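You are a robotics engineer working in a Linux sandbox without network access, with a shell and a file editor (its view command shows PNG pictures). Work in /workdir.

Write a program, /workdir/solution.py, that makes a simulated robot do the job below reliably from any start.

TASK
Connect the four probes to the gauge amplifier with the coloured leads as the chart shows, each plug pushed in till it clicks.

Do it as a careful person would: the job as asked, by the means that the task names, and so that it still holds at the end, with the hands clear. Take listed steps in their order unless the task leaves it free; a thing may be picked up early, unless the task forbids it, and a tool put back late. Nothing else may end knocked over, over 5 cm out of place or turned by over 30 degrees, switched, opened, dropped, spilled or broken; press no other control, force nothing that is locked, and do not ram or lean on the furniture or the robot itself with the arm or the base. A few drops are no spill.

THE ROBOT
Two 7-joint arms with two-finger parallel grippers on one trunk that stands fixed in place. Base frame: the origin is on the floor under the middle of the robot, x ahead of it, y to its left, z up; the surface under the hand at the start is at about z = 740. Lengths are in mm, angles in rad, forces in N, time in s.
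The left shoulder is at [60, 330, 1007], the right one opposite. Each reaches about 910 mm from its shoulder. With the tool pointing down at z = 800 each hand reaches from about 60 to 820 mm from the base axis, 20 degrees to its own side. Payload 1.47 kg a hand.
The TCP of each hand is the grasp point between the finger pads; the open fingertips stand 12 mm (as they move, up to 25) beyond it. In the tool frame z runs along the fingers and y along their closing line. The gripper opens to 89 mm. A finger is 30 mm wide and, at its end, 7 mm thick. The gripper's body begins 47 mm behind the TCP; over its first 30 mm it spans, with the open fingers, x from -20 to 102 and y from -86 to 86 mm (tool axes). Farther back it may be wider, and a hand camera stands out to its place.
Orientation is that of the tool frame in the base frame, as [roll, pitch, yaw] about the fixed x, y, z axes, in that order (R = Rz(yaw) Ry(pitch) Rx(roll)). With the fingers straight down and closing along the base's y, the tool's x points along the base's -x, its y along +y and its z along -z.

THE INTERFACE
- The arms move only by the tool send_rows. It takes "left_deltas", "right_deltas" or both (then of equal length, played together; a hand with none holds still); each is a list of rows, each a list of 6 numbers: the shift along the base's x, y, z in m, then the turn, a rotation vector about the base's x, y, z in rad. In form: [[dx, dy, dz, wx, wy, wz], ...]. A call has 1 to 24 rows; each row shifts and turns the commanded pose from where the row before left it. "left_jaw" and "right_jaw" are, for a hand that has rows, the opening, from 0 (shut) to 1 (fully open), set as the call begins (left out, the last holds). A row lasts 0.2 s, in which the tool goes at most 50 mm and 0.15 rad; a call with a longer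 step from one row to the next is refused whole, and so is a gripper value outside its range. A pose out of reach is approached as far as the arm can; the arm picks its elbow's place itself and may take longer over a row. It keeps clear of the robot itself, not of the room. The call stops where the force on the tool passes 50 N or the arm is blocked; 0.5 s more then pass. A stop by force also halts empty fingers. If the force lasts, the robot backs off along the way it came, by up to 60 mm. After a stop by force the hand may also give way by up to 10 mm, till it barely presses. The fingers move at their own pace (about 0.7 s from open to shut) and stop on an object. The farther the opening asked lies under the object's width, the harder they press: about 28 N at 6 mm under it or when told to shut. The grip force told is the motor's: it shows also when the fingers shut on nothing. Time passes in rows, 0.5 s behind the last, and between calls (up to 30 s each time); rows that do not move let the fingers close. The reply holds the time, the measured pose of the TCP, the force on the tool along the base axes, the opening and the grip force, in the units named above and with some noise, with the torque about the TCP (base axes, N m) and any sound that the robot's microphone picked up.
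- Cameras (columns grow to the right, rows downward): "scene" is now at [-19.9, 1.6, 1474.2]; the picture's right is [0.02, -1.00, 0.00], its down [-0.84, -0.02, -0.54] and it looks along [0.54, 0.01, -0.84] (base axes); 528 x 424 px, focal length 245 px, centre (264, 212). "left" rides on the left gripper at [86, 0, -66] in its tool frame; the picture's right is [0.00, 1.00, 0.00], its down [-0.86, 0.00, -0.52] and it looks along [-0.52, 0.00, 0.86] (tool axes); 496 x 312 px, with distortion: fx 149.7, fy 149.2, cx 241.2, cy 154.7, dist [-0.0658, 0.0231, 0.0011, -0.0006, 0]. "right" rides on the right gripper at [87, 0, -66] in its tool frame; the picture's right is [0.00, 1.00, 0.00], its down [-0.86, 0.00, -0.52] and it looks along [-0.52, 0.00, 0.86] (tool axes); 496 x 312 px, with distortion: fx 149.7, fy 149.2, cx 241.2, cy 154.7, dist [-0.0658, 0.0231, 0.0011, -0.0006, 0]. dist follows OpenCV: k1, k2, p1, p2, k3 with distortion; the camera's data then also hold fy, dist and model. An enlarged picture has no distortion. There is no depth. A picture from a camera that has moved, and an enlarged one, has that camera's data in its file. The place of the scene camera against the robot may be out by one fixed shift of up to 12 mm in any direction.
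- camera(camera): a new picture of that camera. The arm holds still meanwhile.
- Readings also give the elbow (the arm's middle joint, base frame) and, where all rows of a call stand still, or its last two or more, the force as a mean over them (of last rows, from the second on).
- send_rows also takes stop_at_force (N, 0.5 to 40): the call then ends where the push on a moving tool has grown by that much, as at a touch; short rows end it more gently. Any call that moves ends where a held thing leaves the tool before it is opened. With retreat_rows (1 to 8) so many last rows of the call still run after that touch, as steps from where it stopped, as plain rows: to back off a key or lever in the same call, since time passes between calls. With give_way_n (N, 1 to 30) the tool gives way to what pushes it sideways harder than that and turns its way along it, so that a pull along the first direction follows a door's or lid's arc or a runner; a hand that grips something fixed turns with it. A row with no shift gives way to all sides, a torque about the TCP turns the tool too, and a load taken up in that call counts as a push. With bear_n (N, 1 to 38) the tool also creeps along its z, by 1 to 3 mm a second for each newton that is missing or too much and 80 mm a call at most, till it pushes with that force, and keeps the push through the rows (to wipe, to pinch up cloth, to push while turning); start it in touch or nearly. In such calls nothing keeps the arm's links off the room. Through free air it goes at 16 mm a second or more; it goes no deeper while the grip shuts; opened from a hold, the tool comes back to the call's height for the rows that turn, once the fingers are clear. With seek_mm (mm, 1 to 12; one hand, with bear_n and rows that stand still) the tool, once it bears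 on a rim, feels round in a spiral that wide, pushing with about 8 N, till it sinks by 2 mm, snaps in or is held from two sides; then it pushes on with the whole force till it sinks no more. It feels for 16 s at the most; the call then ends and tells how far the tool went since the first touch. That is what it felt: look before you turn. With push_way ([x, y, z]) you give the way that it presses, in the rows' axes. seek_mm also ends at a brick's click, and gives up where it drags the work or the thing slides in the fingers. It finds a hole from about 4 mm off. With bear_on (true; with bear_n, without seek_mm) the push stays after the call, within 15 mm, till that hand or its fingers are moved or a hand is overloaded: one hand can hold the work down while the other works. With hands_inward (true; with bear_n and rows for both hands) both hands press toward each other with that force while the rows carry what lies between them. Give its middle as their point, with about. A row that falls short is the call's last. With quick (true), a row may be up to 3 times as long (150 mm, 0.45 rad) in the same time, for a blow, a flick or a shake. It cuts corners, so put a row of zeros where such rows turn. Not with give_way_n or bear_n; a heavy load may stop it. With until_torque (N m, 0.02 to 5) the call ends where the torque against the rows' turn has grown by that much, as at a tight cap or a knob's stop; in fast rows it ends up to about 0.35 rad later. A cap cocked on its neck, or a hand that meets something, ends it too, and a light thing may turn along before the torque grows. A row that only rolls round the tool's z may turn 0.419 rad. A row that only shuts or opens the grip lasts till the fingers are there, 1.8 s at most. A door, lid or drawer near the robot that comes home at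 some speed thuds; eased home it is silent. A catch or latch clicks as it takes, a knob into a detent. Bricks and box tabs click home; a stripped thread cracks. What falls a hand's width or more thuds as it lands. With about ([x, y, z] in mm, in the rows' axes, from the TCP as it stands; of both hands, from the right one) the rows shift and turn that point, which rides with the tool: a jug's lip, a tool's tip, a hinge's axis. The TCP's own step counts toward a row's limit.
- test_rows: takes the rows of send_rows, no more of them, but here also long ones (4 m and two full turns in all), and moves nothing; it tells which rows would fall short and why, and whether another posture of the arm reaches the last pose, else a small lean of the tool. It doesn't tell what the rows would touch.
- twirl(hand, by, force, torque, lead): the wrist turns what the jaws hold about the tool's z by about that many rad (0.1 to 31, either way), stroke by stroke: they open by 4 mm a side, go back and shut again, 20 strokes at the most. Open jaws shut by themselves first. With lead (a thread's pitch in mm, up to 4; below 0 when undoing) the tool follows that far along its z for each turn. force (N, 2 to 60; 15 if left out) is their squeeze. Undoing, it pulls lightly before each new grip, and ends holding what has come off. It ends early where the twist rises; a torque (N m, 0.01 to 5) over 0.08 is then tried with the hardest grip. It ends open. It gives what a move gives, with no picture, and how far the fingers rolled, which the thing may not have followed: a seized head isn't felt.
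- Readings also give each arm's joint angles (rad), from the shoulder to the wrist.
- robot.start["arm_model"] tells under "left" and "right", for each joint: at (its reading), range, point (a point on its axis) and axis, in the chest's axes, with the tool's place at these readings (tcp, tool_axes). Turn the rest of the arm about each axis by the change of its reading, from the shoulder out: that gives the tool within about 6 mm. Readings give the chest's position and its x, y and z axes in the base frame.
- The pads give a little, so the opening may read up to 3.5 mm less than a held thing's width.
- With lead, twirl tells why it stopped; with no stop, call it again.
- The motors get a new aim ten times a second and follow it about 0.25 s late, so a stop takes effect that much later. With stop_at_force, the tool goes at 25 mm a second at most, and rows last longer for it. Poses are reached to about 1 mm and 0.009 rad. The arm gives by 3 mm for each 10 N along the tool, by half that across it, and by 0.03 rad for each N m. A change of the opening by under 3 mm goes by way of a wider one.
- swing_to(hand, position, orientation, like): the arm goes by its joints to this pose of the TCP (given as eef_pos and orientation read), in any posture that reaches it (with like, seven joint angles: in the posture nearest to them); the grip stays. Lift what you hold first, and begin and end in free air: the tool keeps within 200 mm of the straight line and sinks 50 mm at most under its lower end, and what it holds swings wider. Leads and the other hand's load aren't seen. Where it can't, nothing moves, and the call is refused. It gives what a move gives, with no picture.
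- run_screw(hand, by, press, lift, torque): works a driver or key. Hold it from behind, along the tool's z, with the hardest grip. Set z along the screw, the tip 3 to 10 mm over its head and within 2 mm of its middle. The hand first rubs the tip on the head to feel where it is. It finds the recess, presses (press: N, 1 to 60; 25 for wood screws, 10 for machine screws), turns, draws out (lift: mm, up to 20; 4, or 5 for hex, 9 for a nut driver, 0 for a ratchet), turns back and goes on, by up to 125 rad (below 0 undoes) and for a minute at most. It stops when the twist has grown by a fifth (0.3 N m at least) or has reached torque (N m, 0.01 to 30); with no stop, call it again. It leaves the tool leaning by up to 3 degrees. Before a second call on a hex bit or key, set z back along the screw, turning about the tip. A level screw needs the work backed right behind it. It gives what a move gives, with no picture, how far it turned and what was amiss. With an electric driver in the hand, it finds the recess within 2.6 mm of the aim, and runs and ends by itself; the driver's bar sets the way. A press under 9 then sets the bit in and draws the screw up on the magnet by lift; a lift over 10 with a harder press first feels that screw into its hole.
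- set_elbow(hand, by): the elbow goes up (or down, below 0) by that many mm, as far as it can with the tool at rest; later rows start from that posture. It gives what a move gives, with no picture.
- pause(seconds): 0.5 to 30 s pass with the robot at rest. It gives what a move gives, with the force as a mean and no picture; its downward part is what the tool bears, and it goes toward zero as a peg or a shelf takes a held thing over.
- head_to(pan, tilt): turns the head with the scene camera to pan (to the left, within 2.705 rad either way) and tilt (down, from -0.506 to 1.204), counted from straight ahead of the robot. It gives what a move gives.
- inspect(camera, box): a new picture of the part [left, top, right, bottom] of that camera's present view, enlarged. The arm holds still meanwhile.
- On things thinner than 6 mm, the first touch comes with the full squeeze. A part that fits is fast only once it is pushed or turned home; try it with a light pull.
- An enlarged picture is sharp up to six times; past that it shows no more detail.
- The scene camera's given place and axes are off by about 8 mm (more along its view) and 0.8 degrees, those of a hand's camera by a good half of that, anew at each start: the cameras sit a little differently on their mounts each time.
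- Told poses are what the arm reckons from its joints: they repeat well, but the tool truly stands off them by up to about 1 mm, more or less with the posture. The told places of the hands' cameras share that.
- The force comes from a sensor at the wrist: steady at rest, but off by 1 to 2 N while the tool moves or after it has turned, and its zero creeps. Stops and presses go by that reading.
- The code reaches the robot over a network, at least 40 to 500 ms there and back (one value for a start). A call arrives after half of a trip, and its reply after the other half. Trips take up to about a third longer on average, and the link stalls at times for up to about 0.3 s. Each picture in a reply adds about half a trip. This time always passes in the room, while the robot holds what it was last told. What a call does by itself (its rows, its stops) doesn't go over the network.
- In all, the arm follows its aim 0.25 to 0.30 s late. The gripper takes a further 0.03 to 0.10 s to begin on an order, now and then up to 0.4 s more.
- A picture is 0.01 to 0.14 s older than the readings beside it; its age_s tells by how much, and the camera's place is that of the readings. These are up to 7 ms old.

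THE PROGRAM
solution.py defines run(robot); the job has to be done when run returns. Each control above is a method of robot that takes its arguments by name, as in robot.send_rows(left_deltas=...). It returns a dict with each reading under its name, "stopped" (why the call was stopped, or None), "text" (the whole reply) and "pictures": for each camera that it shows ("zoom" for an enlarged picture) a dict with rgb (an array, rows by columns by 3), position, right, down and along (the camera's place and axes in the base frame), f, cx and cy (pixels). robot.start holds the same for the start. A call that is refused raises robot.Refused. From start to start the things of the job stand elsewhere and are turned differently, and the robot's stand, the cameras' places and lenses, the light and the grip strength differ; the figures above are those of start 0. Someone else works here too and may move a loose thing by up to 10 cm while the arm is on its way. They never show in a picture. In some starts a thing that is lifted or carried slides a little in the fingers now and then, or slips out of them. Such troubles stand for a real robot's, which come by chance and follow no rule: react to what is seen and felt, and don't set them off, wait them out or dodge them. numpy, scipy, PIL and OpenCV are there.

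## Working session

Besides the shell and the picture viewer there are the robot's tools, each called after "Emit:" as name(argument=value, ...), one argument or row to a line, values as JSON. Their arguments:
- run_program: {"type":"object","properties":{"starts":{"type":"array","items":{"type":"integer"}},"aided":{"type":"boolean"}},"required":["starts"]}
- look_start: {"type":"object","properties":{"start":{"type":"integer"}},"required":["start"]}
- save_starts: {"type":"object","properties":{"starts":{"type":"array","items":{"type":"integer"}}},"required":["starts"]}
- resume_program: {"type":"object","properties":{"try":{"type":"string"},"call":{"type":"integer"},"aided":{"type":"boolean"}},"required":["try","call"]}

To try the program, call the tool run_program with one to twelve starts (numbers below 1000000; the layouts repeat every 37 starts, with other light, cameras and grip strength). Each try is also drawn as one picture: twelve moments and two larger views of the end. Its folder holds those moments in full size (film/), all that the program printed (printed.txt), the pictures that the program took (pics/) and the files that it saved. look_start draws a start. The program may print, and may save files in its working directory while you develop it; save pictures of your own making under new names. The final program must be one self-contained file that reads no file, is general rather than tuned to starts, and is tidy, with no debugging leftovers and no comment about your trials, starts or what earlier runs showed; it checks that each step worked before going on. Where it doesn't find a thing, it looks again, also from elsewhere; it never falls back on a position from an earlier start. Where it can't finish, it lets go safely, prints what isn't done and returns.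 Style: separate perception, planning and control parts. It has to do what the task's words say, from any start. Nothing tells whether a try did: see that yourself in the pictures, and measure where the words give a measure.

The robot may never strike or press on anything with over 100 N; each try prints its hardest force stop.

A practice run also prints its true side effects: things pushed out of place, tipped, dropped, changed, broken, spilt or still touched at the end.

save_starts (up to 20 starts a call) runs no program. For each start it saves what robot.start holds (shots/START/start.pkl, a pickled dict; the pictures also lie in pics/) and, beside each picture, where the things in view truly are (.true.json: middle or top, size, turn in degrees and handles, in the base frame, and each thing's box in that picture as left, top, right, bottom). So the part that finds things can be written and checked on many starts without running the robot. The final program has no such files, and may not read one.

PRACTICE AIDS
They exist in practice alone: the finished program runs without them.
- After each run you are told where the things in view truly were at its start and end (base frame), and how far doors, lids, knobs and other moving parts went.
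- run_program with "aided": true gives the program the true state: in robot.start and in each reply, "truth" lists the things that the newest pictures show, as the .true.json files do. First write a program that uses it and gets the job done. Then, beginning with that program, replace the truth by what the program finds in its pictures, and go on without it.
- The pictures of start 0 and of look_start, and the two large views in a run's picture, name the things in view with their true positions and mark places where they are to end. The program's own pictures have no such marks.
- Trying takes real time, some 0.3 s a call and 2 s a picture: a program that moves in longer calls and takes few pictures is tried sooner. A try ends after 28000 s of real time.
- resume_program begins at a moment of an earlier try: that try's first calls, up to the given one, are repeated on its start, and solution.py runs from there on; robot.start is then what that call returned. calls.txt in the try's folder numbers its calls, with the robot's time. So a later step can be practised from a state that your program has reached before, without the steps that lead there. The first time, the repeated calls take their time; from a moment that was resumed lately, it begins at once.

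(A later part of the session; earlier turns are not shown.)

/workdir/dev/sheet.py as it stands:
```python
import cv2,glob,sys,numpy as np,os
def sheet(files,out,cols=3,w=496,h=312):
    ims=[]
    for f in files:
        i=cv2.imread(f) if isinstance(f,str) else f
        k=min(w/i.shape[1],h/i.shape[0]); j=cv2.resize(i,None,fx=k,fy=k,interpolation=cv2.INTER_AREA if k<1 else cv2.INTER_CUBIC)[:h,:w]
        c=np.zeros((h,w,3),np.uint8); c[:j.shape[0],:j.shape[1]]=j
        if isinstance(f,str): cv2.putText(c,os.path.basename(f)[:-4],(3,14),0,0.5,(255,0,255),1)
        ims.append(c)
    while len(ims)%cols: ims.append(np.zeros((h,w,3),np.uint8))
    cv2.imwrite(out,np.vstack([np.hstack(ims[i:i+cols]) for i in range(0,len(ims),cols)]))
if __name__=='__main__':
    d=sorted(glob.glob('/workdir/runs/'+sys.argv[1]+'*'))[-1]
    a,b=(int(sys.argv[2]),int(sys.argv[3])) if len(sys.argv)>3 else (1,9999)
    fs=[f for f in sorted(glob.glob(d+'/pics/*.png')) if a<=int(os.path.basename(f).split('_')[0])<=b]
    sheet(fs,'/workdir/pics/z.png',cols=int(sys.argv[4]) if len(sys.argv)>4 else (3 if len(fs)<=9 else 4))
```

View /workdir/pics/z.png

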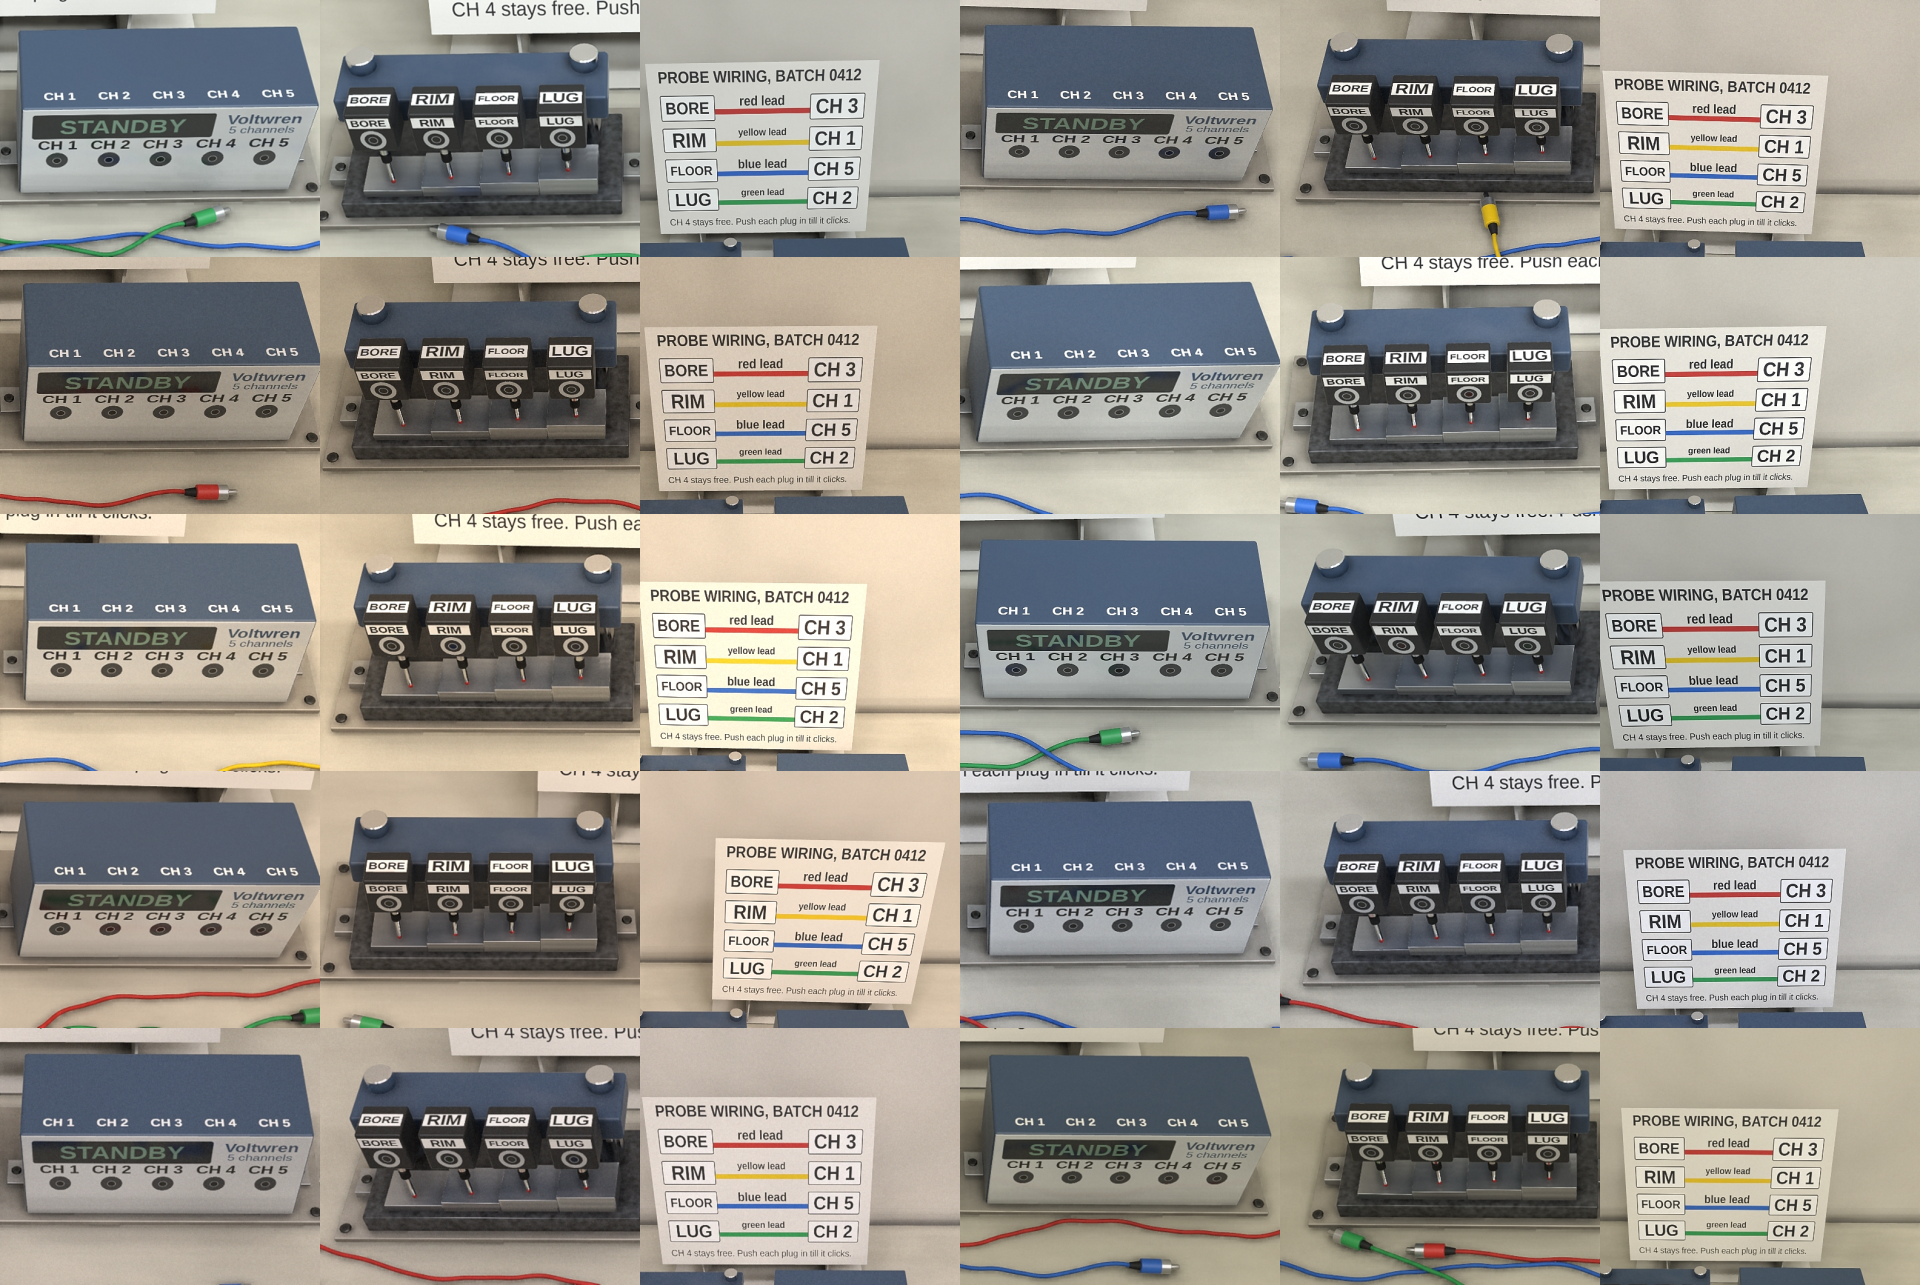

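```bash
mkdir -p /workdir/dev/src; cd /workdir
cat > dev/src/a_head.py <<'E'
"""Connect the four probes to the gauge amplifier as the wiring chart shows.

Parts: the known shapes, perception, planning, control, and the job that joins them.
Lengths are in mm, angles in rad and forces in N; places are in the base frame.
"""
import itertools
from dataclasses import dataclass, field

import cv2
import numpy as np
from scipy import ndimage
from scipy.optimize import least_squares, linear_sum_assignment, minimize
from scipy.spatial import cKDTree
from scipy.spatial.transform import Rotation

# ======================================================================================
# Shapes
# ======================================================================================

UP = np.array([0.0, 0.0, 1.0])
TABLE_Z = 740.0
COLOURS = ("red", "yellow", "green", "blue")
SIDE = {"left": 1, "right": -1}

# A plug, as (place along its axis, radius), counted from the middle of the coloured body.
PLUG_RADIUS = 7.0
CABLE_RADIUS = 2.0
PLUG_TIP = 26.5
PLUG_BODY = ((-10.0, 7.0), (10.0, 7.0))
PLUG_BOOT = ((-20.0, 3.0), (-10.0, 4.5))
PLUG_COLLAR = ((10.0, 7.0), (18.5, 7.0))
PIN_LENGTH = 8.0
LYING_Z = TABLE_Z + PLUG_RADIUS

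FINGER_REACH = 24.5  # fingertips beyond the TCP when nearly shut
FINGER_HALF_WIDTH = 15.0
FINGER_THICKNESS = 7.0
FULL_GAP = 89.0


@dataclass(frozen=True)
class PanelShape:
    """A row of sockets: how they are spaced and what one looks like from the front."""
    name: str
    count: int
    pitch: float
    height: float  # of the sockets over the table
    top: float  # of the housing over the table
    half_width: float
    rings: tuple  # (outer radius, brightness), from the middle outward


PROBES = PanelShape("probes", 4, 52.0, 106.0, 140.0, 120.0,
                    ((3.4, 0.1), (4.1, 0.6), (7.5, 0.0), (11.0, 1.0), (13.5, 0.0)))
AMPLIFIER = PanelShape("amplifier", 5, 46.0, 46.0, 112.0, 125.0,
                       ((3.4, 0.1), (4.1, 0.5), (9.5, 0.0), (12.5, 1.0)))


def heading(yaw, pitch=0.0):
    """Unit vector at a compass angle, raised by pitch."""
    return np.array([np.cos(yaw) * np.cos(pitch), np.sin(yaw) * np.cos(pitch), np.sin(pitch)])


def wrap(angle):
    return (angle + np.pi) % (2 * np.pi) - np.pi


def tool_axes(yaw, lean=0.0, roll=0.0):
    """Tool axes (columns). Fingers down, facing yaw; lean tips them forward, roll to the left."""
    turn = Rotation.from_euler("ZYX", [yaw, -lean, roll]).as_matrix()
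    return turn @ np.diag([-1.0, 1.0, -1.0])


@dataclass
class Panel:
    """A row of sockets in the room. Plugs go in along yaw; socket 0 is the leftmost."""
    shape: PanelShape
    centre: np.ndarray
    yaw: float

    @property
    def inward(self):
        return heading(self.yaw)

    @property
    def leftward(self):
        return heading(self.yaw + np.pi / 2)

    @property
    def sockets(self):
        offsets = ((self.shape.count - 1) / 2 - np.arange(self.shape.count)) * self.shape.pitch
        return self.centre + np.outer(offsets, self.leftward)


@dataclass
class Plug:
    """A plug in the room; its pin points along yaw and pitch."""
    colour: str
    centre: np.ndarray
    yaw: float
    pitch: float = 0.0
    score: float = 0.0

    @property
    def axis(self):
        return heading(self.yaw, self.pitch)

    def at(self, along):
        return self.centre + np.multiply.outer(along, self.axis)


class Trouble(Exception):
    """A step did not work."""


E
cat > dev/src/b_view.py <<'E'
# ======================================================================================
# Perception: pictures
# ======================================================================================

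class View:
    """An undistorted picture and its camera. fix is the camera's mounting error."""

    def __init__(self, picture, fix=np.zeros(6)):
        self.picture = picture
        self.rgb = np.asarray(picture["rgb"])
        self.f = float(picture["f"])
        self.middle = np.array([picture["cx"], picture["cy"]], float) - 0.5
        told = np.array([picture["right"], picture["down"], picture["along"]], float)
        self.position = np.asarray(picture["position"], float) + fix[:3] @ told
        self.axes = Rotation.from_rotvec(fix[3:]).as_matrix() @ told

    @property
    def grey(self):
        return self.rgb.astype(np.float32).mean(axis=2)

    @property
    def size(self):
        return np.array(self.rgb.shape[1::-1])

    def project(self, points):
        local = (np.asarray(points, float) - self.position) @ self.axes.T
        return self.middle + self.f * local[..., :2] / np.maximum(local[..., 2:], 1.0)

    def rays(self, pixels):
        flat = (np.asarray(pixels, float) - self.middle) / self.f
        return flat @ self.axes[:2] + self.axes[2]

    def on_plane(self, pixels, point, normal):
        rays = self.rays(pixels)
        reach = ((point - self.position) @ normal) / (rays @ normal)
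        return self.position + rays * reach[..., None]

    def at_height(self, pixels, z):
        return self.on_plane(pixels, z * UP, UP)

    def shows(self, points, margin=0):
        pixels = self.project(points)
        return np.all((pixels >= margin) & (pixels <= self.size - 1 - margin), axis=-1)

    def sample(self, image, grid):
        """The image's values at a 2-D grid of places in the room."""
        pixels = self.project(grid).astype(np.float32)
        return cv2.remap(image, pixels[..., 0], pixels[..., 1], cv2.INTER_LINEAR,
                         borderMode=cv2.BORDER_REPLICATE)


def plane_grid(origin, across, down, half_across, half_down, step):
    """Places on a plane, laid out like the pixels of a picture centred on origin."""
    columns = np.arange(-round(half_across / step), round(half_across / step) + 1) * step
    rows = np.arange(-round(half_down / step), round(half_down / step) + 1) * step
    return origin + columns[None, :, None] * across + rows[:, None, None] * down


def disc(diameter):
    size = int(diameter) // 2 * 2 + 1
    y, x = np.mgrid[:size, :size] - size // 2
    return (np.hypot(x, y) <= diameter / 2).astype(np.uint8)


def neutral_colour(rgb):
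    """The colour of the pale surfaces that fill most of a picture."""
    pixels = rgb.reshape(-1, 3)[::7].astype(np.float32)
    value = pixels.max(axis=1)
    pale = (value - pixels.min(axis=1) < 0.45 * value) & (value >= np.percentile(value, 60))
    return np.median(pixels[pale] if pale.sum() > 50 else pixels, axis=0)


def colour_maps(rgb, neutral):
    """For each lead colour, and for 'black', how much each pixel has of it (0 to 1)."""
    level = (rgb.astype(np.float32) + 4) / (neutral + 4)
    red, green, blue = cv2.split(cv2.GaussianBlur(level, (0, 0), 0.6))
    value = np.maximum(np.maximum(red, green), blue)
    strength = {
        "red": (red - np.maximum(green, blue) - 0.5 * np.abs(green - blue), 0.22, 0.42),
        "yellow": (np.minimum(red, green) - blue - 0.5 * np.abs(red - 1.1 * green), 0.17, 0.37),
        "green": (green - np.maximum(red, blue), 0.12, 0.26),
        "blue": (np.minimum(blue - red, 1.8 * (blue - green)), 0.40, 0.60),
    }
    maps = {name: np.clip((excess / (value + 0.05) - low) / (high - low), 0, 1)
            for name, (excess, low, high) in strength.items()}
    coloured = np.maximum.reduce(list(maps.values()))
    maps["black"] = np.clip((0.55 - value) / 0.25, 0, 1) * (1 - coloured)
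    return maps


E
cat > dev/src/c_station.py <<'E'
# ======================================================================================
# Perception: the sockets
# ======================================================================================

def find_housings(view):
    """Rough middles of the two blue housings: (probe bridge, amplifier), or None."""
    level = (view.rgb.astype(np.float32) + 4) / (neutral_colour(view.rgb) + 4)
    bluish = ((level[..., 2] > 1.35 * level[..., 0]) & (level[..., 2] > 0.2)).astype(np.float32)
    step = 4.0
    grid = plane_grid(np.array([620.0, 0.0, TABLE_Z + AMPLIFIER.top]),
                      heading(-np.pi / 2), heading(np.pi), 300, 700, step)
    mask = ((view.sample(bluish, grid) > 0.5) & view.shows(grid)).astype(np.uint8)
    mask = cv2.morphologyEx(mask, cv2.MORPH_OPEN, np.ones((4, 6), np.uint8))
    count, labels, stats, _ = cv2.connectedComponentsWithStats(mask)
    tops = [(stats[i, cv2.CC_STAT_AREA], grid[labels == i].mean(axis=0)) for i in range(1, count)
            if 110 < stats[i, cv2.CC_STAT_WIDTH] * step < 320]
    tops.sort(key=lambda top: -top[0])
    for (_, amplifier), (_, bridge) in itertools.combinations(tops, 2):
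        if abs(amplifier[0] - bridge[0]) < 100 and 220 < abs(amplifier[1] - bridge[1]) < 400:
            return bridge, amplifier
    return None


def socket_template(shape, step):
    radii, brightness = np.array(shape.rings).T
    half = round(radii[-1] / step)
    fine = (np.mgrid[:4 * (2 * half + 1), :4 * (2 * half + 1)] - 4 * half - 1.5) * step / 4
    ring = np.minimum(np.searchsorted(radii, np.hypot(*fine)), len(radii) - 1)
    return cv2.resize(brightness[ring].astype(np.float32), None, fx=0.25, fy=0.25,
                      interpolation=cv2.INTER_AREA)


def socket_response(view, panel, around, half_across, half_down, step):
    """How much each place on the panel's face looks like a socket: (response, places)."""
    template = socket_template(panel.shape, step)
    rim = template.shape[0] // 2
    grid = plane_grid(around, -panel.leftward, -UP, half_across + rim * step,
                      half_down + rim * step, step)
    response = cv2.matchTemplate(view.sample(view.grey, grid), template, cv2.TM_CCOEFF_NORMED)
    places = grid[rim:-rim, rim:-rim]
    return np.nan_to_num(response) * view.shows(places, 3), places


def find_panel(view, shape, near):
    """The row of sockets of that shape close to a rough place, or None."""
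    guess = Panel(shape, np.array([near[0], near[1], TABLE_Z + shape.height]), 0.0)
    step = 0.5
    response, places = socket_response(view, guess, guess.centre, 170, 70, step)
    response = cv2.dilate(response, disc(3))
    middles = plane_grid(guess.centre, guess.leftward, guess.inward, 60, 45, 1.0)
    best_score, best = 0.45, None
    for yaw in np.radians(np.arange(-12, 12.1, 0.5)):
        offsets = Panel(shape, np.zeros(3), yaw).sockets
        on_face = view.on_plane(view.project(middles[:, :, None] + offsets),
                                guess.centre, guess.inward)
        cells = (places[0, 0] - on_face)[..., :0:-1] / step
        scores = ndimage.map_coordinates(response, np.moveaxis(cells, -1, 0), order=1).mean(axis=2)
        if scores.max() > best_score:
            best_score = scores.max()
            best = Panel(shape, middles[np.unravel_index(scores.argmax(), scores.shape)], yaw)
    return best


def sight_sockets(view, panel, radius):
    """Pixels of the sockets seen within radius of where they are expected: {index: pixel}."""
    step = 0.25
    sightings = {}
    for index, socket in enumerate(panel.sockets):
        response, places = socket_response(view, panel, socket, radius, radius, step)
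        peak = np.unravel_index(response.argmax(), response.shape)
        inside = all(0 < i < n - 1 for i, n in zip(peak, response.shape))
        if inside and response[peak] > 0.6:
            near = tuple(slice(i - 1, i + 2) for i in peak)
            weights = response[near] - response[near].min() + 1e-6
            sightings[index] = view.project(np.average(places[near].reshape(-1, 3), axis=0,
                                                       weights=weights.ravel()))
    return sightings


def calibrate(pictures, panel):
    """Fit a hand camera's mounting error and the panel's place to pictures from several sides.

    Returns (fix, panel, number of sightings, their typical misfit in mm).
    """
    shape = panel.shape
    state = np.r_[np.zeros(6), panel.centre, panel.yaw]

    def misfit(state, sightings):
        sockets = Panel(shape, state[6:9], state[9]).sockets
        errors = []
        for picture, seen in zip(pictures, sightings):
            view = View(picture, state[:6])
            errors += [(view.project(sockets[i]) - pixel) * np.linalg.norm(sockets[i] - view.position)
                       / view.f for i, pixel in seen.items()]
        return np.ravel(errors)

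    def residuals(state, sightings):
        errors = misfit(state, sightings) / 0.4
        return np.r_[errors / (1 + (errors / 3) ** 2) ** 0.35, state[:3] / 4, state[3:6] / 0.008,
                     (state[8] - TABLE_Z - shape.height) / HEIGHT_SIGMA]

    for radius in (22, 8, 3):
        panel = Panel(shape, state[6:9], state[9])
        sightings = [sight_sockets(View(p, state[:6]), panel, radius) for p in pictures]
        state = least_squares(residuals, state, args=(sightings,), x_scale="jac").x
    errors = misfit(state, sightings)
    spread = np.sqrt(np.mean(errors ** 2)) if errors.size else np.inf
    return state[:6], Panel(shape, state[6:9], state[9]), errors.size // 2, spread
HEIGHT_SIGMA = 1.0


E
cat > dev/build.sh <<'E'
#!/bin/bash
# build.sh [extra files]: joins the source parts into solution.py
cd /workdir; cat dev/src/*.py > dev/sol.py; cat dev/sol.py "$@" > solution.py; python3 -c "import solution"
E
chmod +x dev/build.sh; dev/build.sh
cat > dev/t1.py <<'E'
import pickle,glob,sys,time
sys.path.insert(0,'dev')
from sol import *
from sheet import sheet
ims=[]
for d in sorted(glob.glob('runs/011*/log.pkl')):
    L={l['tag']:l for l in pickle.load(open(d,'rb'))}
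    t=time.time()
    br,am=find_housings(View(L['over']))
    P=find_panel(View(L['probe']),PROBES,br-[65,0,0]); A=find_panel(View(L['amp']),AMPLIFIER,am-[50,0,0])
    print(d[5:16],np.round(P.centre-br),np.round(A.centre-am),np.round(P.centre),np.round(A.centre),np.degrees([P.yaw,A.yaw]).round(1),len(sight_sockets(View(L['probe']),P,4)),len(sight_sockets(View(L['amp']),A,4)),round(time.time()-t,1))
    for k in 'LR':
        m=colour_maps(L[k]['rgb'],neutral_colour(L[k]['rgb']))
        o=sum(m[c][...,None]*np.array(v) for c,v in (('red',(0,0,255)),('yellow',(0,255,255)),('green',(0,255,0)),('blue',(255,80,0)),('black',(90,90,90))))
        if d[14:16] in('21','15','1/'): ims+=[L[k]['rgb'][...,::-1],np.clip(o,0,255).astype(np.uint8)]
sheet(ims,'pics/z.png',4,440,353)
E
python3 dev/t1.py
```

```text
011_start1/ [-69.   5.  -6.] [-56.   1. -66.] [607. 140. 846.] [ 617. -168.  786.] [1.5 0.5] 4 5 1.4
011_start12 [-66.   2.  -6.] [-51.   3. -66.] [484. 146. 846.] [ 486. -149.  786.] [-1.  -0.5] 4 5 1.4
011_start15 [-69.   4.  -6.] [-55.  -2. -66.] [493. 133. 846.] [ 499. -172.  786.] [0.5 0.5] 4 5 1.4
011_start17 [-68.   6.  -6.] [-51. -41. -66.] [510.  45. 846.] [ 522. -259.  786.] [1. 1.] 4 5 1.3
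011_start21 [-72.   9.  -6.] [-51.   2. -66.] [603. 141. 846.] [ 610. -159.  786.] [ 0.  -0.5] 4 5 1.4
011_start26 [-69.  34.  -6.] [-55.   4. -66.] [494. 258. 846.] [497. -43. 786.] [-0.5 -0.5] 4 5 1.4
011_start28 [-67.   4.  -6.] [-55. -40. -66.] [514.  42. 846.] [ 519. -261.  786.] [-0.5 -0.5] 4 5 1.5
011_start3/ [-67.   8.  -6.] [-48.   0. -66.] [536. 151. 846.] [ 544. -142.  786.] [0. 1.] 4 5 1.1
011_start5/ [-67.  17.  -6.] [-52.   3. -66.] [550. 233. 846.] [554. -66. 786.] [-0.5  0. ] 4 5 0.9Traceback (most recent call last):
  File "/workdir/dev/t1.py", line 11, in <module>
    print(d[5:16],np.round(P.centre-br),np.round(A.centre-am),np.round(P.centre),np.round(A.centre),np.degrees([P.yaw,A.yaw]).round(1),len(sight_sockets(View(L['probe']),P,4)),len(sight_sockets(View(L['amp']),A,4)),round(time.time()-t,1))
                           ^^^^^^^^
AttributeError: 'NoneType' object has no attribute 'centre'
```

View /workdir/pics/z.png

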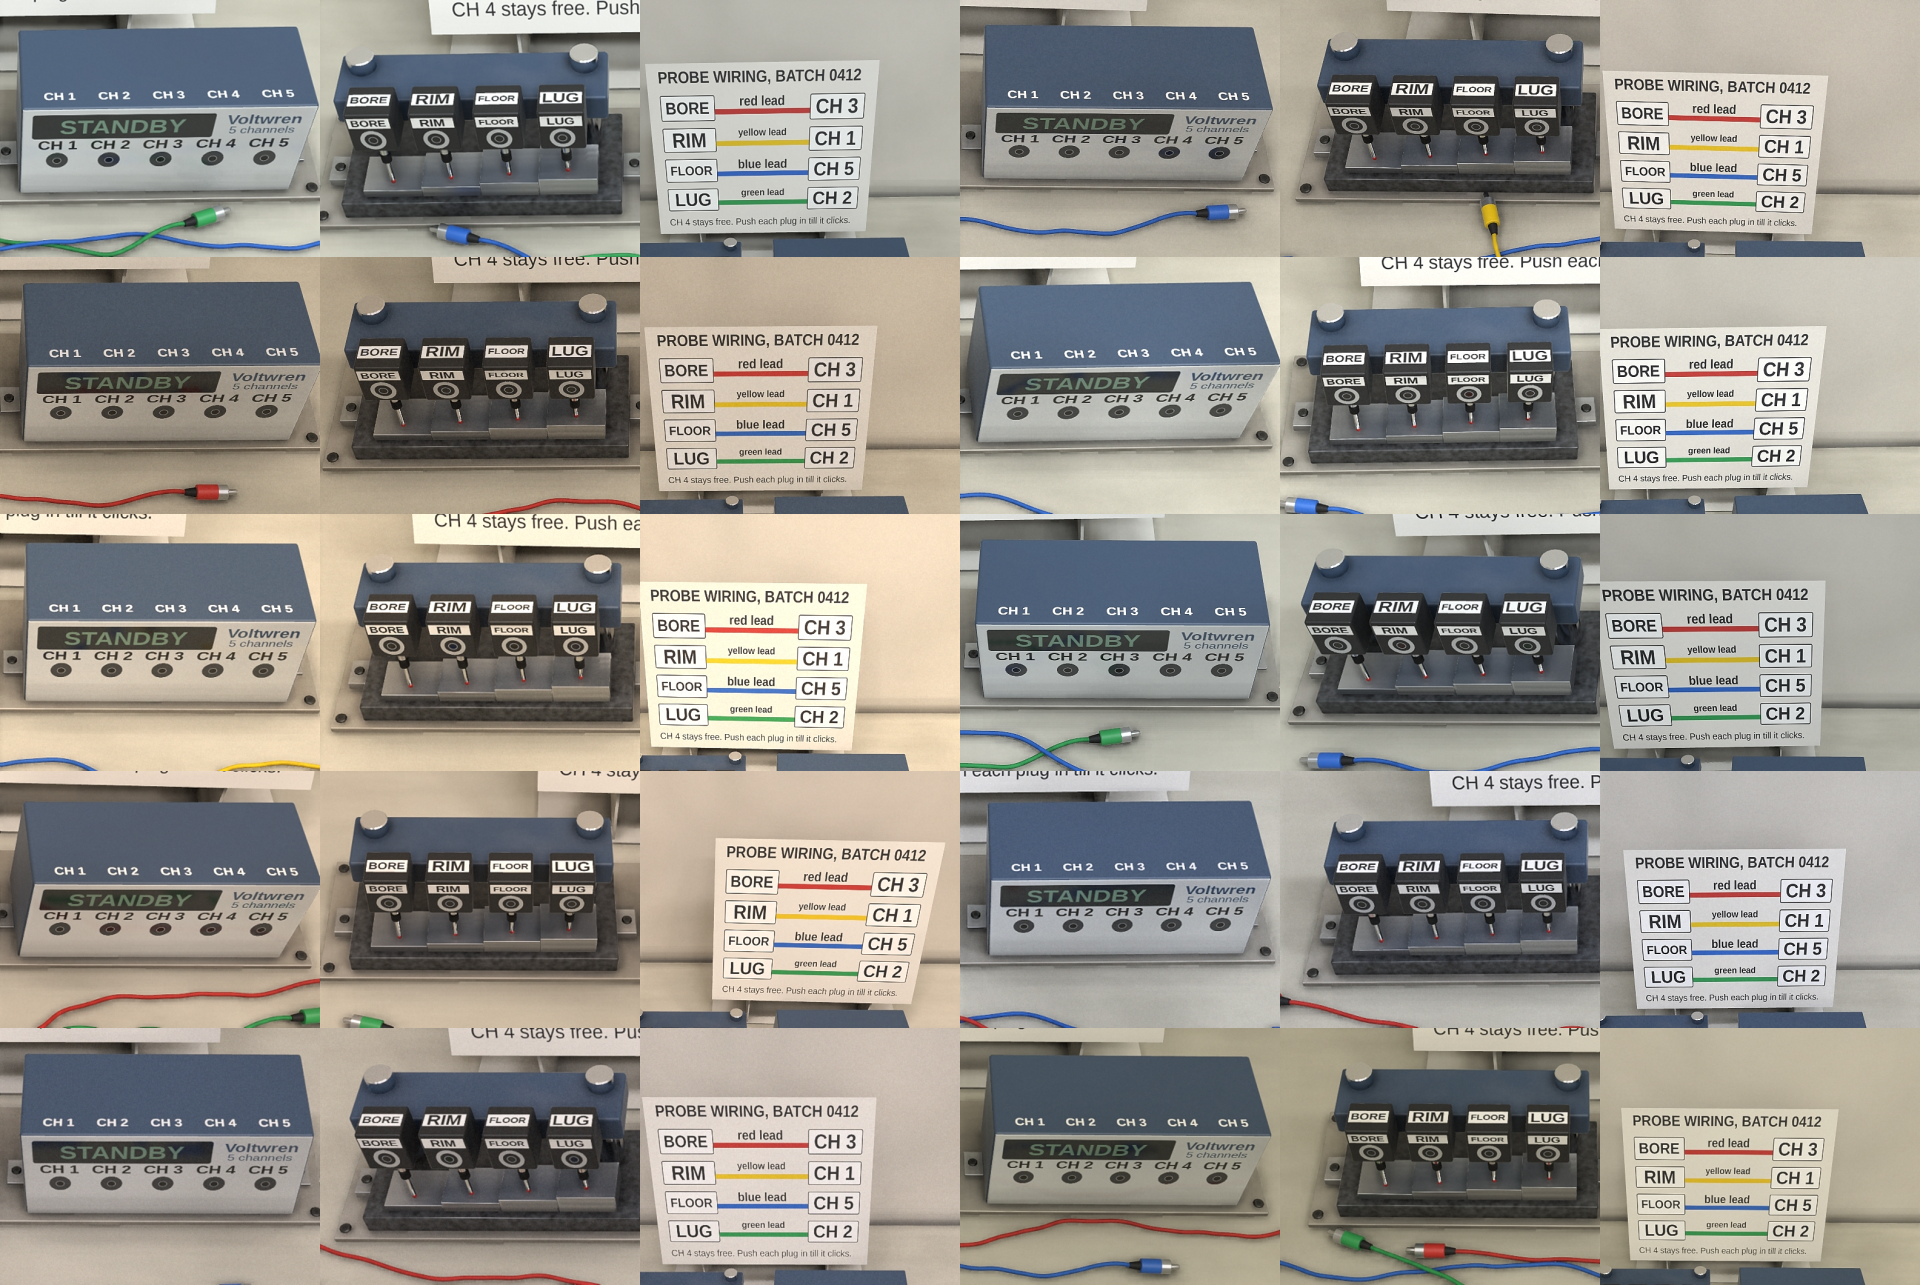

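```bash
cd /workdir; cat > /tmp/t.py <<'E'
import pickle,glob,sys,time
sys.path.insert(0,'dev')
from sol import *
from sheet import sheet
ims=[]
for s in (8,17,26):
    L={l['tag']:l for l in pickle.load(open(f'runs/011_start{s}/log.pkl','rb'))}
    view=View(L['over']);print(find_housings(view),neutral_colour(view.rgb))
    level = (view.rgb.astype(np.float32) + 4) / (neutral_colour(view.rgb) + 4)
    bluish = ((level[..., 2] > 1.35 * level[..., 0]) & (level[..., 2] > 0.2))
    o=view.rgb[...,::-1].copy(); o[bluish]=(255,0,255); ims.append(o[80:240,120:420])
sheet(ims,'pics/z.png',3,450,240)
E
python3 /tmp/t.py
```

```text
(array([555.92553191,  89.78723404, 852.        ]), array([ 543.09210526, -191.73245614,  852.        ])) [189. 181. 160.]
(array([578.33535354,  38.62626263, 852.        ]), array([ 573.47368421, -218.01913876,  852.        ])) [233. 229. 216.]
(array([563.31979695, 224.12182741, 852.        ]), array([551.93520887, -46.5200341 , 852.        ])) [200. 200. 192.]
```

View /workdir/pics/z.png

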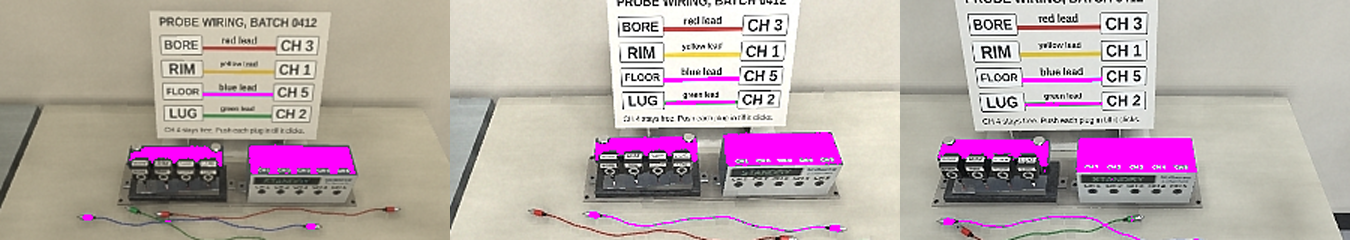

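```bash
cd /workdir; python3 - <<'E'
import re
p='dev/src/c_station.py'; s=open(p).read()
a=s.index('    mask = cv2.morphologyEx(mask'); b=s.index('def socket_template')
s=s[:a]+'''    solid = cv2.morphologyEx(mask, cv2.MORPH_OPEN, np.ones((10, 20), np.uint8))
    count, labels, stats, _ = cv2.connectedComponentsWithStats(solid)
    patches = grid[cv2.morphologyEx(mask, cv2.MORPH_OPEN, np.ones((4, 4), np.uint8)) > 0]
    for label in sorted(range(1, count), key=lambda i: -stats[i, cv2.CC_STAT_AREA]):
        amplifier = grid[labels == label].mean(axis=0)
        apart = np.abs(patches - amplifier)
        bridge = patches[(apart[:, 0] < 70) & (apart[:, 1] > 165) & (apart[:, 1] < 450)]
        if 170 < stats[label, cv2.CC_STAT_WIDTH] * step < 330 and len(bridge) * step ** 2 > 2500:
            return np.percentile(bridge, [5, 95], axis=0).mean(axis=0), amplifier
    return None


'''+s[b:]
a=s.index('    response, places = socket_response(view, guess'); b=s.index('def sight_sockets')
s=s[:a]+'''    response, places = socket_response(view, guess, guess.centre, 180, 70, step)
    response = cv2.GaussianBlur(cv2.dilate(response, np.ones((3, 7), np.uint8)), (0, 0), 1.0)
    middles = plane_grid(guess.centre, guess.leftward, guess.inward, 70, 45, 1.0)
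    best_score, best = 0.4, None
    for yaw in np.radians(np.arange(-12, 12.1, 1.0)):
        offsets = Panel(shape, np.zeros(3), yaw).sockets
        on_face = view.on_plane(view.project(middles[:, :, None] + offsets),
                                guess.centre, guess.inward)
        cells = (places[0, 0] - on_face)[..., :0:-1] / step
        scores = ndimage.map_coordinates(response, np.moveaxis(cells, -1, 0), order=1).mean(axis=2)
        if scores.max() > best_score:
            best_score = scores.max()
            best = Panel(shape, middles[np.unravel_index(scores.argmax(), scores.shape)], yaw)
    print('score', round(best_score, 2))
    return best


'''+s[b:]
open(p,'w').write(s)
E
cat > dev/src/m_arm.py <<'E'
# ======================================================================================
# Control: arms and cameras
# ======================================================================================

class Camera:
    """One of the robot's cameras, with what is known of its mounting error."""

    def __init__(self, robot, name):
        self.robot, self.name = robot, name
        self.fix = np.zeros(6)
        self.whole = robot.start["pictures"][name]

    def look(self):
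        self.whole = self.robot.camera(camera=self.name)["pictures"][self.name]
        return View(self.whole, self.fix)

    def enlarge(self, low, high):
        size = View(self.whole).size
        low = np.clip(low, 0, size - 24)
        high = np.clip(high, low + 24, size)
        reply = self.robot.inspect(camera=self.name, box=[int(v) for v in (*low, *high)])
        return View(reply["pictures"]["zoom"], self.fix)

    def look_at(self, points):
        """An enlarged picture of these places; the camera has not moved since look()."""
        pixels = View(self.whole, self.fix).project(points)
        return self.enlarge(pixels.min(axis=0), pixels.max(axis=0))

    def look_between(self, top, bottom):
        """An enlarged picture of the middle columns between two slopes below the camera's axis."""
        whole = View(self.whole)
        half_width = (bottom - top) / 2 * whole.size[0] / whole.size[1]
        return self.enlarge(whole.middle + whole.f * np.array([-half_width, top]),
                            whole.middle + whole.f * np.array([half_width, bottom]))


class Arm:
    """One arm. It is sent to poses given as a TCP place and (yaw, lean, roll)."""

    ROW_TURN = 0.13
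    MOST_ROWS = 24

    def __init__(self, robot, name):
        self.robot, self.name, self.side = robot, name, SIDE[name]
        self.camera = Camera(robot, name)
        self.reply = robot.start
        self.sounds = []
        self.forget_aim()
        mount = View(self.camera.whole)
        self.mount_place = (mount.position - self.place) @ self.axes
        self.mount_axes = mount.axes @ self.axes

    def reading(self, key):
        return np.array(self.reply[f"{self.name}_{key}"], float)

    @property
    def place(self):
        return self.reading("eef_pos")

    @property
    def axes(self):
        return Rotation.from_euler("xyz", self.reading("orientation")).as_matrix()

    @property
    def force(self):
        return self.reading("wrist_force")

    @property
    def gap(self):
        return float(self.reading("finger_gap"))

    def pose_in(self, view):
        """The tool's (place, axes) when its camera took that picture."""
        told = View(view.picture)
        axes = told.axes.T @ self.mount_axes
        return told.position - axes @ self.mount_place, axes

    def wrist_yaw(self, yaw):
        """The same heading, counted the way round that the wrist can turn."""
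        middle = self.side * np.radians(120)
        return middle + wrap(yaw - middle)

    def forget_aim(self):
        """Count the next move from where the tool is."""
        turn = Rotation.from_matrix(self.axes @ tool_axes(0.0).T).as_euler("ZYX")
        self.aim = self.place
        self.angles = np.array([self.wrist_yaw(turn[0]), -turn[1], turn[2]])

    def send(self, rows, gap=None, **options):
        options[f"{self.name}_deltas"] = np.asarray(rows, float).tolist()
        if gap is not None:
            options[f"{self.name}_jaw"] = float(gap) / FULL_GAP
        self.reply = self.robot.send_rows(**options)
        self.sounds += [line for line in self.reply["text"].splitlines() if line.startswith("heard")]
        if self.reply["stopped"]:
            self.forget_aim()
        return self.reply["stopped"]

    def rows_to(self, place, angles, step):
        """Rows along a straight line to a pose, which becomes the aim."""
        angles = self.angles if angles is None else np.array([self.wrist_yaw(angles[0]), *angles[1:]])
        shift = np.asarray(place, float) - self.aim
        count = int(max(1, np.ceil(np.linalg.norm(shift) / step),
                        np.ceil(np.linalg.norm(angles - self.angles) / self.ROW_TURN)))
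        frames = [tool_axes(*a) for a in np.linspace(self.angles, angles, count + 1)]
        self.aim, self.angles = self.aim + shift, angles
        return [np.r_[shift / count / 1000, Rotation.from_matrix(after @ before.T).as_rotvec()]
                for before, after in zip(frames, frames[1:])]

    def follow(self, poses, step=40.0, gap=None, settle=0, **options):
        """Go through (place, angles) poses. Returns why the arm stopped early, or None."""
        rows = [row for place, angles in poses for row in self.rows_to(place, angles, step)]
        rows += [np.zeros(6)] * settle
        for first in range(0, len(rows), self.MOST_ROWS):
            stopped = self.send(rows[first:first + self.MOST_ROWS], gap, **options)
            if stopped:
                return stopped
        return None

    def travel(self, poses, **options):
        """Go through poses in free air, and check that the tool got there."""
        stopped = self.follow(poses, **options)
        if stopped or np.linalg.norm(self.place - self.aim) > 8:
            self.forget_aim()
            raise Trouble(f"the {self.name} arm did not arrive ({stopped or 'out of reach'})")

    def move(self, place, angles=None, **options):
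        self.travel([(place, angles)], **options)

    def feel(self, place, force, step=1.5):
        """Go gently toward a place. True if something was touched on the way."""
        return bool(self.follow([(place, None)], step=step, stop_at_force=force))

    def set_gap(self, gap):
        self.send([np.zeros(6)], gap)

    def rest(self):
        self.send([np.zeros(6)] * 2)


E
cat > dev/dbg.py <<'E'

import pickle as _pk
class _Rec:
    def __init__(s,r): s.r=r; s.start=r.start; s.Refused=r.Refused; s.log=[('start',{},r.start)]
    def __getattr__(s,n):
        def f(**k):
            x=getattr(s.r,n)(**k); s.log.append((n,k,x)); return x
        return f
_run=run
def run(robot):
    import builtins,traceback
    rec=_Rec(robot); out=open('log.txt','w')
    def pr(*a,**k): builtins.print(len(rec.log)-1,*a,file=out,flush=True)
    globals()['print']=pr; globals()['REC']=rec
    try: _run(rec)
    except Exception: pr(traceback.format_exc()); builtins.print('CRASH')
    finally:
        _pk.dump(rec.log,open('rec.pkl','wb')); out.close()
        builtins.print(open('log.txt').read().splitlines()[-1][:200])
E
cat > dev/e7.py <<'E'
def run(robot):
    arms={n:Arm(robot,n) for n in SIDE}; sc=Camera(robot,'scene')
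    def park(a): a.move([350,a.side*450,1020],(a.side*0.5,0,0),gap=28)
    for a in arms.values(): park(a)
    robot.head_to(pan=0,tilt=0.95)
    br,am=find_housings(sc.look())
    for a,shape,near in ((arms['left'],PROBES,br-[68,0,6]),(arms['right'],AMPLIFIER,am-[52,0,66])):
        P=find_panel(sc.look_at([near+[0,160,-30],near+[0,-160,60]]),shape,near)
        pics=[]
        for yaw,lean,back,up in ((0,25,175,135),(-30,25,185,140),(-25,50,190,75),(25,50,190,75),(30,25,185,140),(0,0,100,170),(0,55,170,50)):
            ang=(P.yaw+a.side*np.radians(yaw),np.radians(lean),0)
            cam=P.centre-back*heading(ang[0])+up*UP
            a.move(cam-tool_axes(*ang)@a.mount_place,ang,settle=2)
            print(np.round(a.place-a.aim,1),np.round(a.place-P.centre))
            pics.append(a.camera.look_between(-0.6,0.4).picture)
        fix,Q,n,sp=calibrate(pics,P)
        print(a.name,np.round(fix,3),np.round(P.centre,1),np.round(Q.centre,1),np.degrees(Q.yaw),n,sp)
        REC.log.append(('cal',{},(pics,shape.name,P.centre,P.yaw)))
        park(a)
E
dev/build.sh dev/e7.py dev/dbg.py; python3 dev/t1.py | tr '\n' ' ' | sed 's/011_/\n/g' | cut -c1-150
```

```text
score 0.89 score 0.88 
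start1/ [-69.   8.  -6.] [-57.   2. -66.] [607. 140. 846.] [ 617. -168.  786.] [1. 1.] 4 5 0.9 score 0.7 score 0.95 
start12 [-64.   8.  -6.] [-50.   3. -66.] [484. 146. 846.] [ 486. -149.  786.] [-1. -1.] 4 5 0.8 score 0.85 score 0.89 
start15 [-69.   7.  -6.] [-55.  -1. -66.] [493. 133. 846.] [ 499. -172.  786.] [0. 0.] 4 5 0.9 Traceback (most recent call last):
  File "/workdir/dev/t1.py", line 9, in <module>
    br,am=find_housings(View(L['over']))
    ^^^^^
TypeError: cannot unpack non-iterable NoneType object
```

View /workdir/pics/z.png

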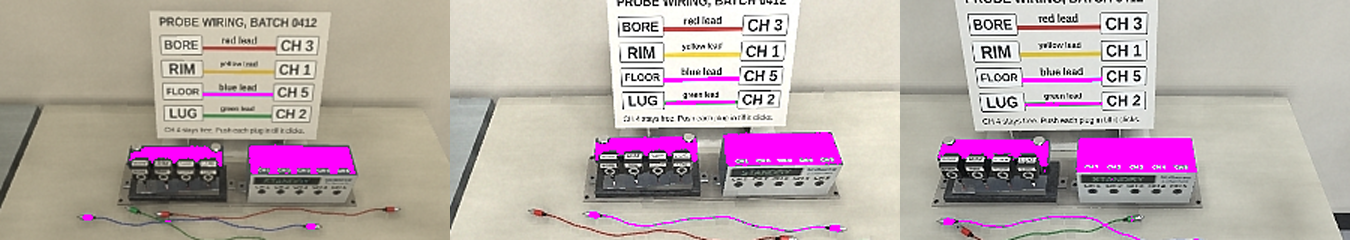

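Emit:
run_program(
  starts=[0,21,26],
  aided=true,
)

```text
start 0: the program ran to its end; ended at 54 s after 36 calls; force stops 0; side effects: none; picture: runs/012_start0/film.png
truly, at the start (base frame, mm): red lead middle [415.0, 41.0, 745.0]; red plug middle [392.0, 324.0, 747.0], turned 179.0 degrees; red plug middle [451.0, -241.0, 747.0], turned 1.0 degrees; yellow lead middle [305.0, 79.0, 742.0]; yellow plug middle [310.0, 365.0, 747.0], turned 3.0 degrees; yellow plug middle [301.0, -207.0, 747.0], turned 3.0 degrees; blue lead middle [438.0, 76.0, 742.0]; blue plug middle [444.0, 354.0, 747.0], turned 178.0 degrees; blue plug middle [435.0, -202.0, 747.0], turned 0.0 degrees; green lead middle [363.0, -60.0, 743.0]; green plug middle [325.0, 215.0, 747.0], turned -172.0 degrees; green plug middle [410.0, -333.0, 747.0], turned 11.0 degrees; wiring chart middle [765.0, -63.0, 908.0], turned -89.0 degrees
truly, at the end (base frame, mm): red lead middle [415.0, 41.0, 745.0]; red plug middle [392.0, 324.0, 747.0], turned 179.0 degrees; red plug middle [451.0, -241.0, 747.0], turned 1.0 degrees; yellow lead middle [305.0, 79.0, 742.0]; yellow plug middle [310.0, 365.0, 747.0], turned 3.0 degrees; yellow plug middle [301.0, -207.0, 747.0], turned 3.0 degrees; blue lead middle [438.0, 76.0, 742.0]; blue plug middle [444.0, 354.0, 747.0], turned 178.0 degrees; blue plug middle [435.0, -202.0, 747.0], turned 0.0 degrees; green lead middle [363.0, -60.0, 743.0]; green plug middle [325.0, 215.0, 747.0], turned -172.0 degrees; green plug middle [410.0, -333.0, 747.0], turned 11.0 degrees; rest post middle [435.0, 810.0, 778.0], turned -90.0 degrees; data tag middle [360.0, 810.0, 757.0], turned -90.0 degrees
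36 right [ 6.852e+00  5.572e+00 -6.180e+00  6.000e-03 -2.000e-03 -4.000e-03] [ 511.1 -164.7  786. ] [ 503.5 -159.6  790.7] -0.08217187537882938 35 0.16312305771090438

start 21: the program ran to its end; ended at 44 s after 28 calls; force stops 0; side effects: none; picture: runs/012_start21/film.png
truly, at the start (base frame, mm): red lead middle [471.0, 111.0, 742.0]; red plug middle [469.0, 397.0, 747.0], turned 175.0 degrees; red plug middle [476.0, -175.0, 747.0], turned 3.0 degrees; yellow lead middle [507.0, -146.0, 744.0]; yellow plug middle [522.0, 127.0, 747.0], turned 162.0 degrees; yellow plug middle [551.0, -425.0, 747.0], turned 10.0 degrees; blue lead middle [508.0, -39.0, 743.0]; blue plug middle [508.0, 230.0, 747.0], turned 171.0 degrees; blue plug middle [503.0, -307.0, 747.0], turned 9.0 degrees; green lead middle [445.0, 7.0, 742.0]; green plug middle [454.0, 285.0, 747.0], turned 165.0 degrees; green plug middle [438.0, -270.0, 747.0], turned 2.0 degrees
truly, at the end (base frame, mm): red lead middle [471.0, 111.0, 742.0]; red plug middle [469.0, 397.0, 747.0], turned 175.0 degrees; red plug middle [476.0, -175.0, 747.0], turned 3.0 degrees; yellow lead middle [507.0, -146.0, 744.0]; yellow plug middle [522.0, 127.0, 747.0], turned 162.0 degrees; yellow plug middle [551.0, -425.0, 747.0], turned 10.0 degrees; blue lead middle [508.0, -39.0, 743.0]; blue plug middle [508.0, 230.0, 747.0], turned 171.0 degrees; blue plug middle [503.0, -307.0, 747.0], turned 9.0 degrees; green lead middle [445.0, 7.0, 742.0]; green plug middle [454.0, 285.0, 747.0], turned 165.0 degrees; green plug middle [438.0, -270.0, 747.0], turned 2.0 degrees; wiring chart middle [860.0, 15.0, 908.0], turned -91.0 degrees
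CRASH

start 26: the program ran to its end; ended at 62 s after 36 calls; force stops 0; side effects: none; picture: runs/012_start26/film.png
truly, at the start (base frame, mm): red lead middle [366.0, 33.0, 743.0]; red plug middle [430.0, 304.0, 747.0], turned -40.0 degrees; red plug middle [353.0, -251.0, 747.0], turned 32.0 degrees; yellow lead middle [282.0, 20.0, 742.0]; yellow plug middle [282.0, 306.0, 747.0], turned 4.0 degrees; yellow plug middle [282.0, -266.0, 747.0], turned 4.0 degrees; blue lead middle [443.0, 75.0, 743.0]; blue plug middle [455.0, 348.0, 747.0], turned 179.0 degrees; blue plug middle [404.0, -196.0, 747.0], turned -5.0 degrees; green lead middle [400.0, 212.0, 742.0]; green plug middle [338.0, 482.0, 747.0], turned -170.0 degrees; green plug middle [464.0, -57.0, 747.0], turned 11.0 degrees; wiring chart middle [764.0, 104.0, 908.0], turned -88.0 degrees
truly, at the end (base frame, mm): red lead middle [366.0, 33.0, 743.0]; red plug middle [430.0, 304.0, 747.0], turned -40.0 degrees; red plug middle [353.0, -251.0, 747.0], turned 32.0 degrees; yellow lead middle [282.0, 20.0, 742.0]; yellow plug middle [282.0, 306.0, 747.0], turned 4.0 degrees; yellow plug middle [282.0, -266.0, 747.0], turned 4.0 degrees; blue lead middle [443.0, 75.0, 743.0]; blue plug middle [455.0, 348.0, 747.0], turned 179.0 degrees; blue plug middle [404.0, -196.0, 747.0], turned -5.0 degrees; green lead middle [400.0, 212.0, 742.0]; green plug middle [338.0, 482.0, 747.0], turned -170.0 degrees; green plug middle [464.0, -57.0, 747.0], turned 11.0 degrees
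36 right [ 2.400e-01  2.200e+00  7.402e+00 -3.000e-03 -0.000e+00  2.000e-03] [497.1 -42.9 786. ] [503.1 -61.6 791.2] 0.19166793717701014 35 0.23349466396110766
```

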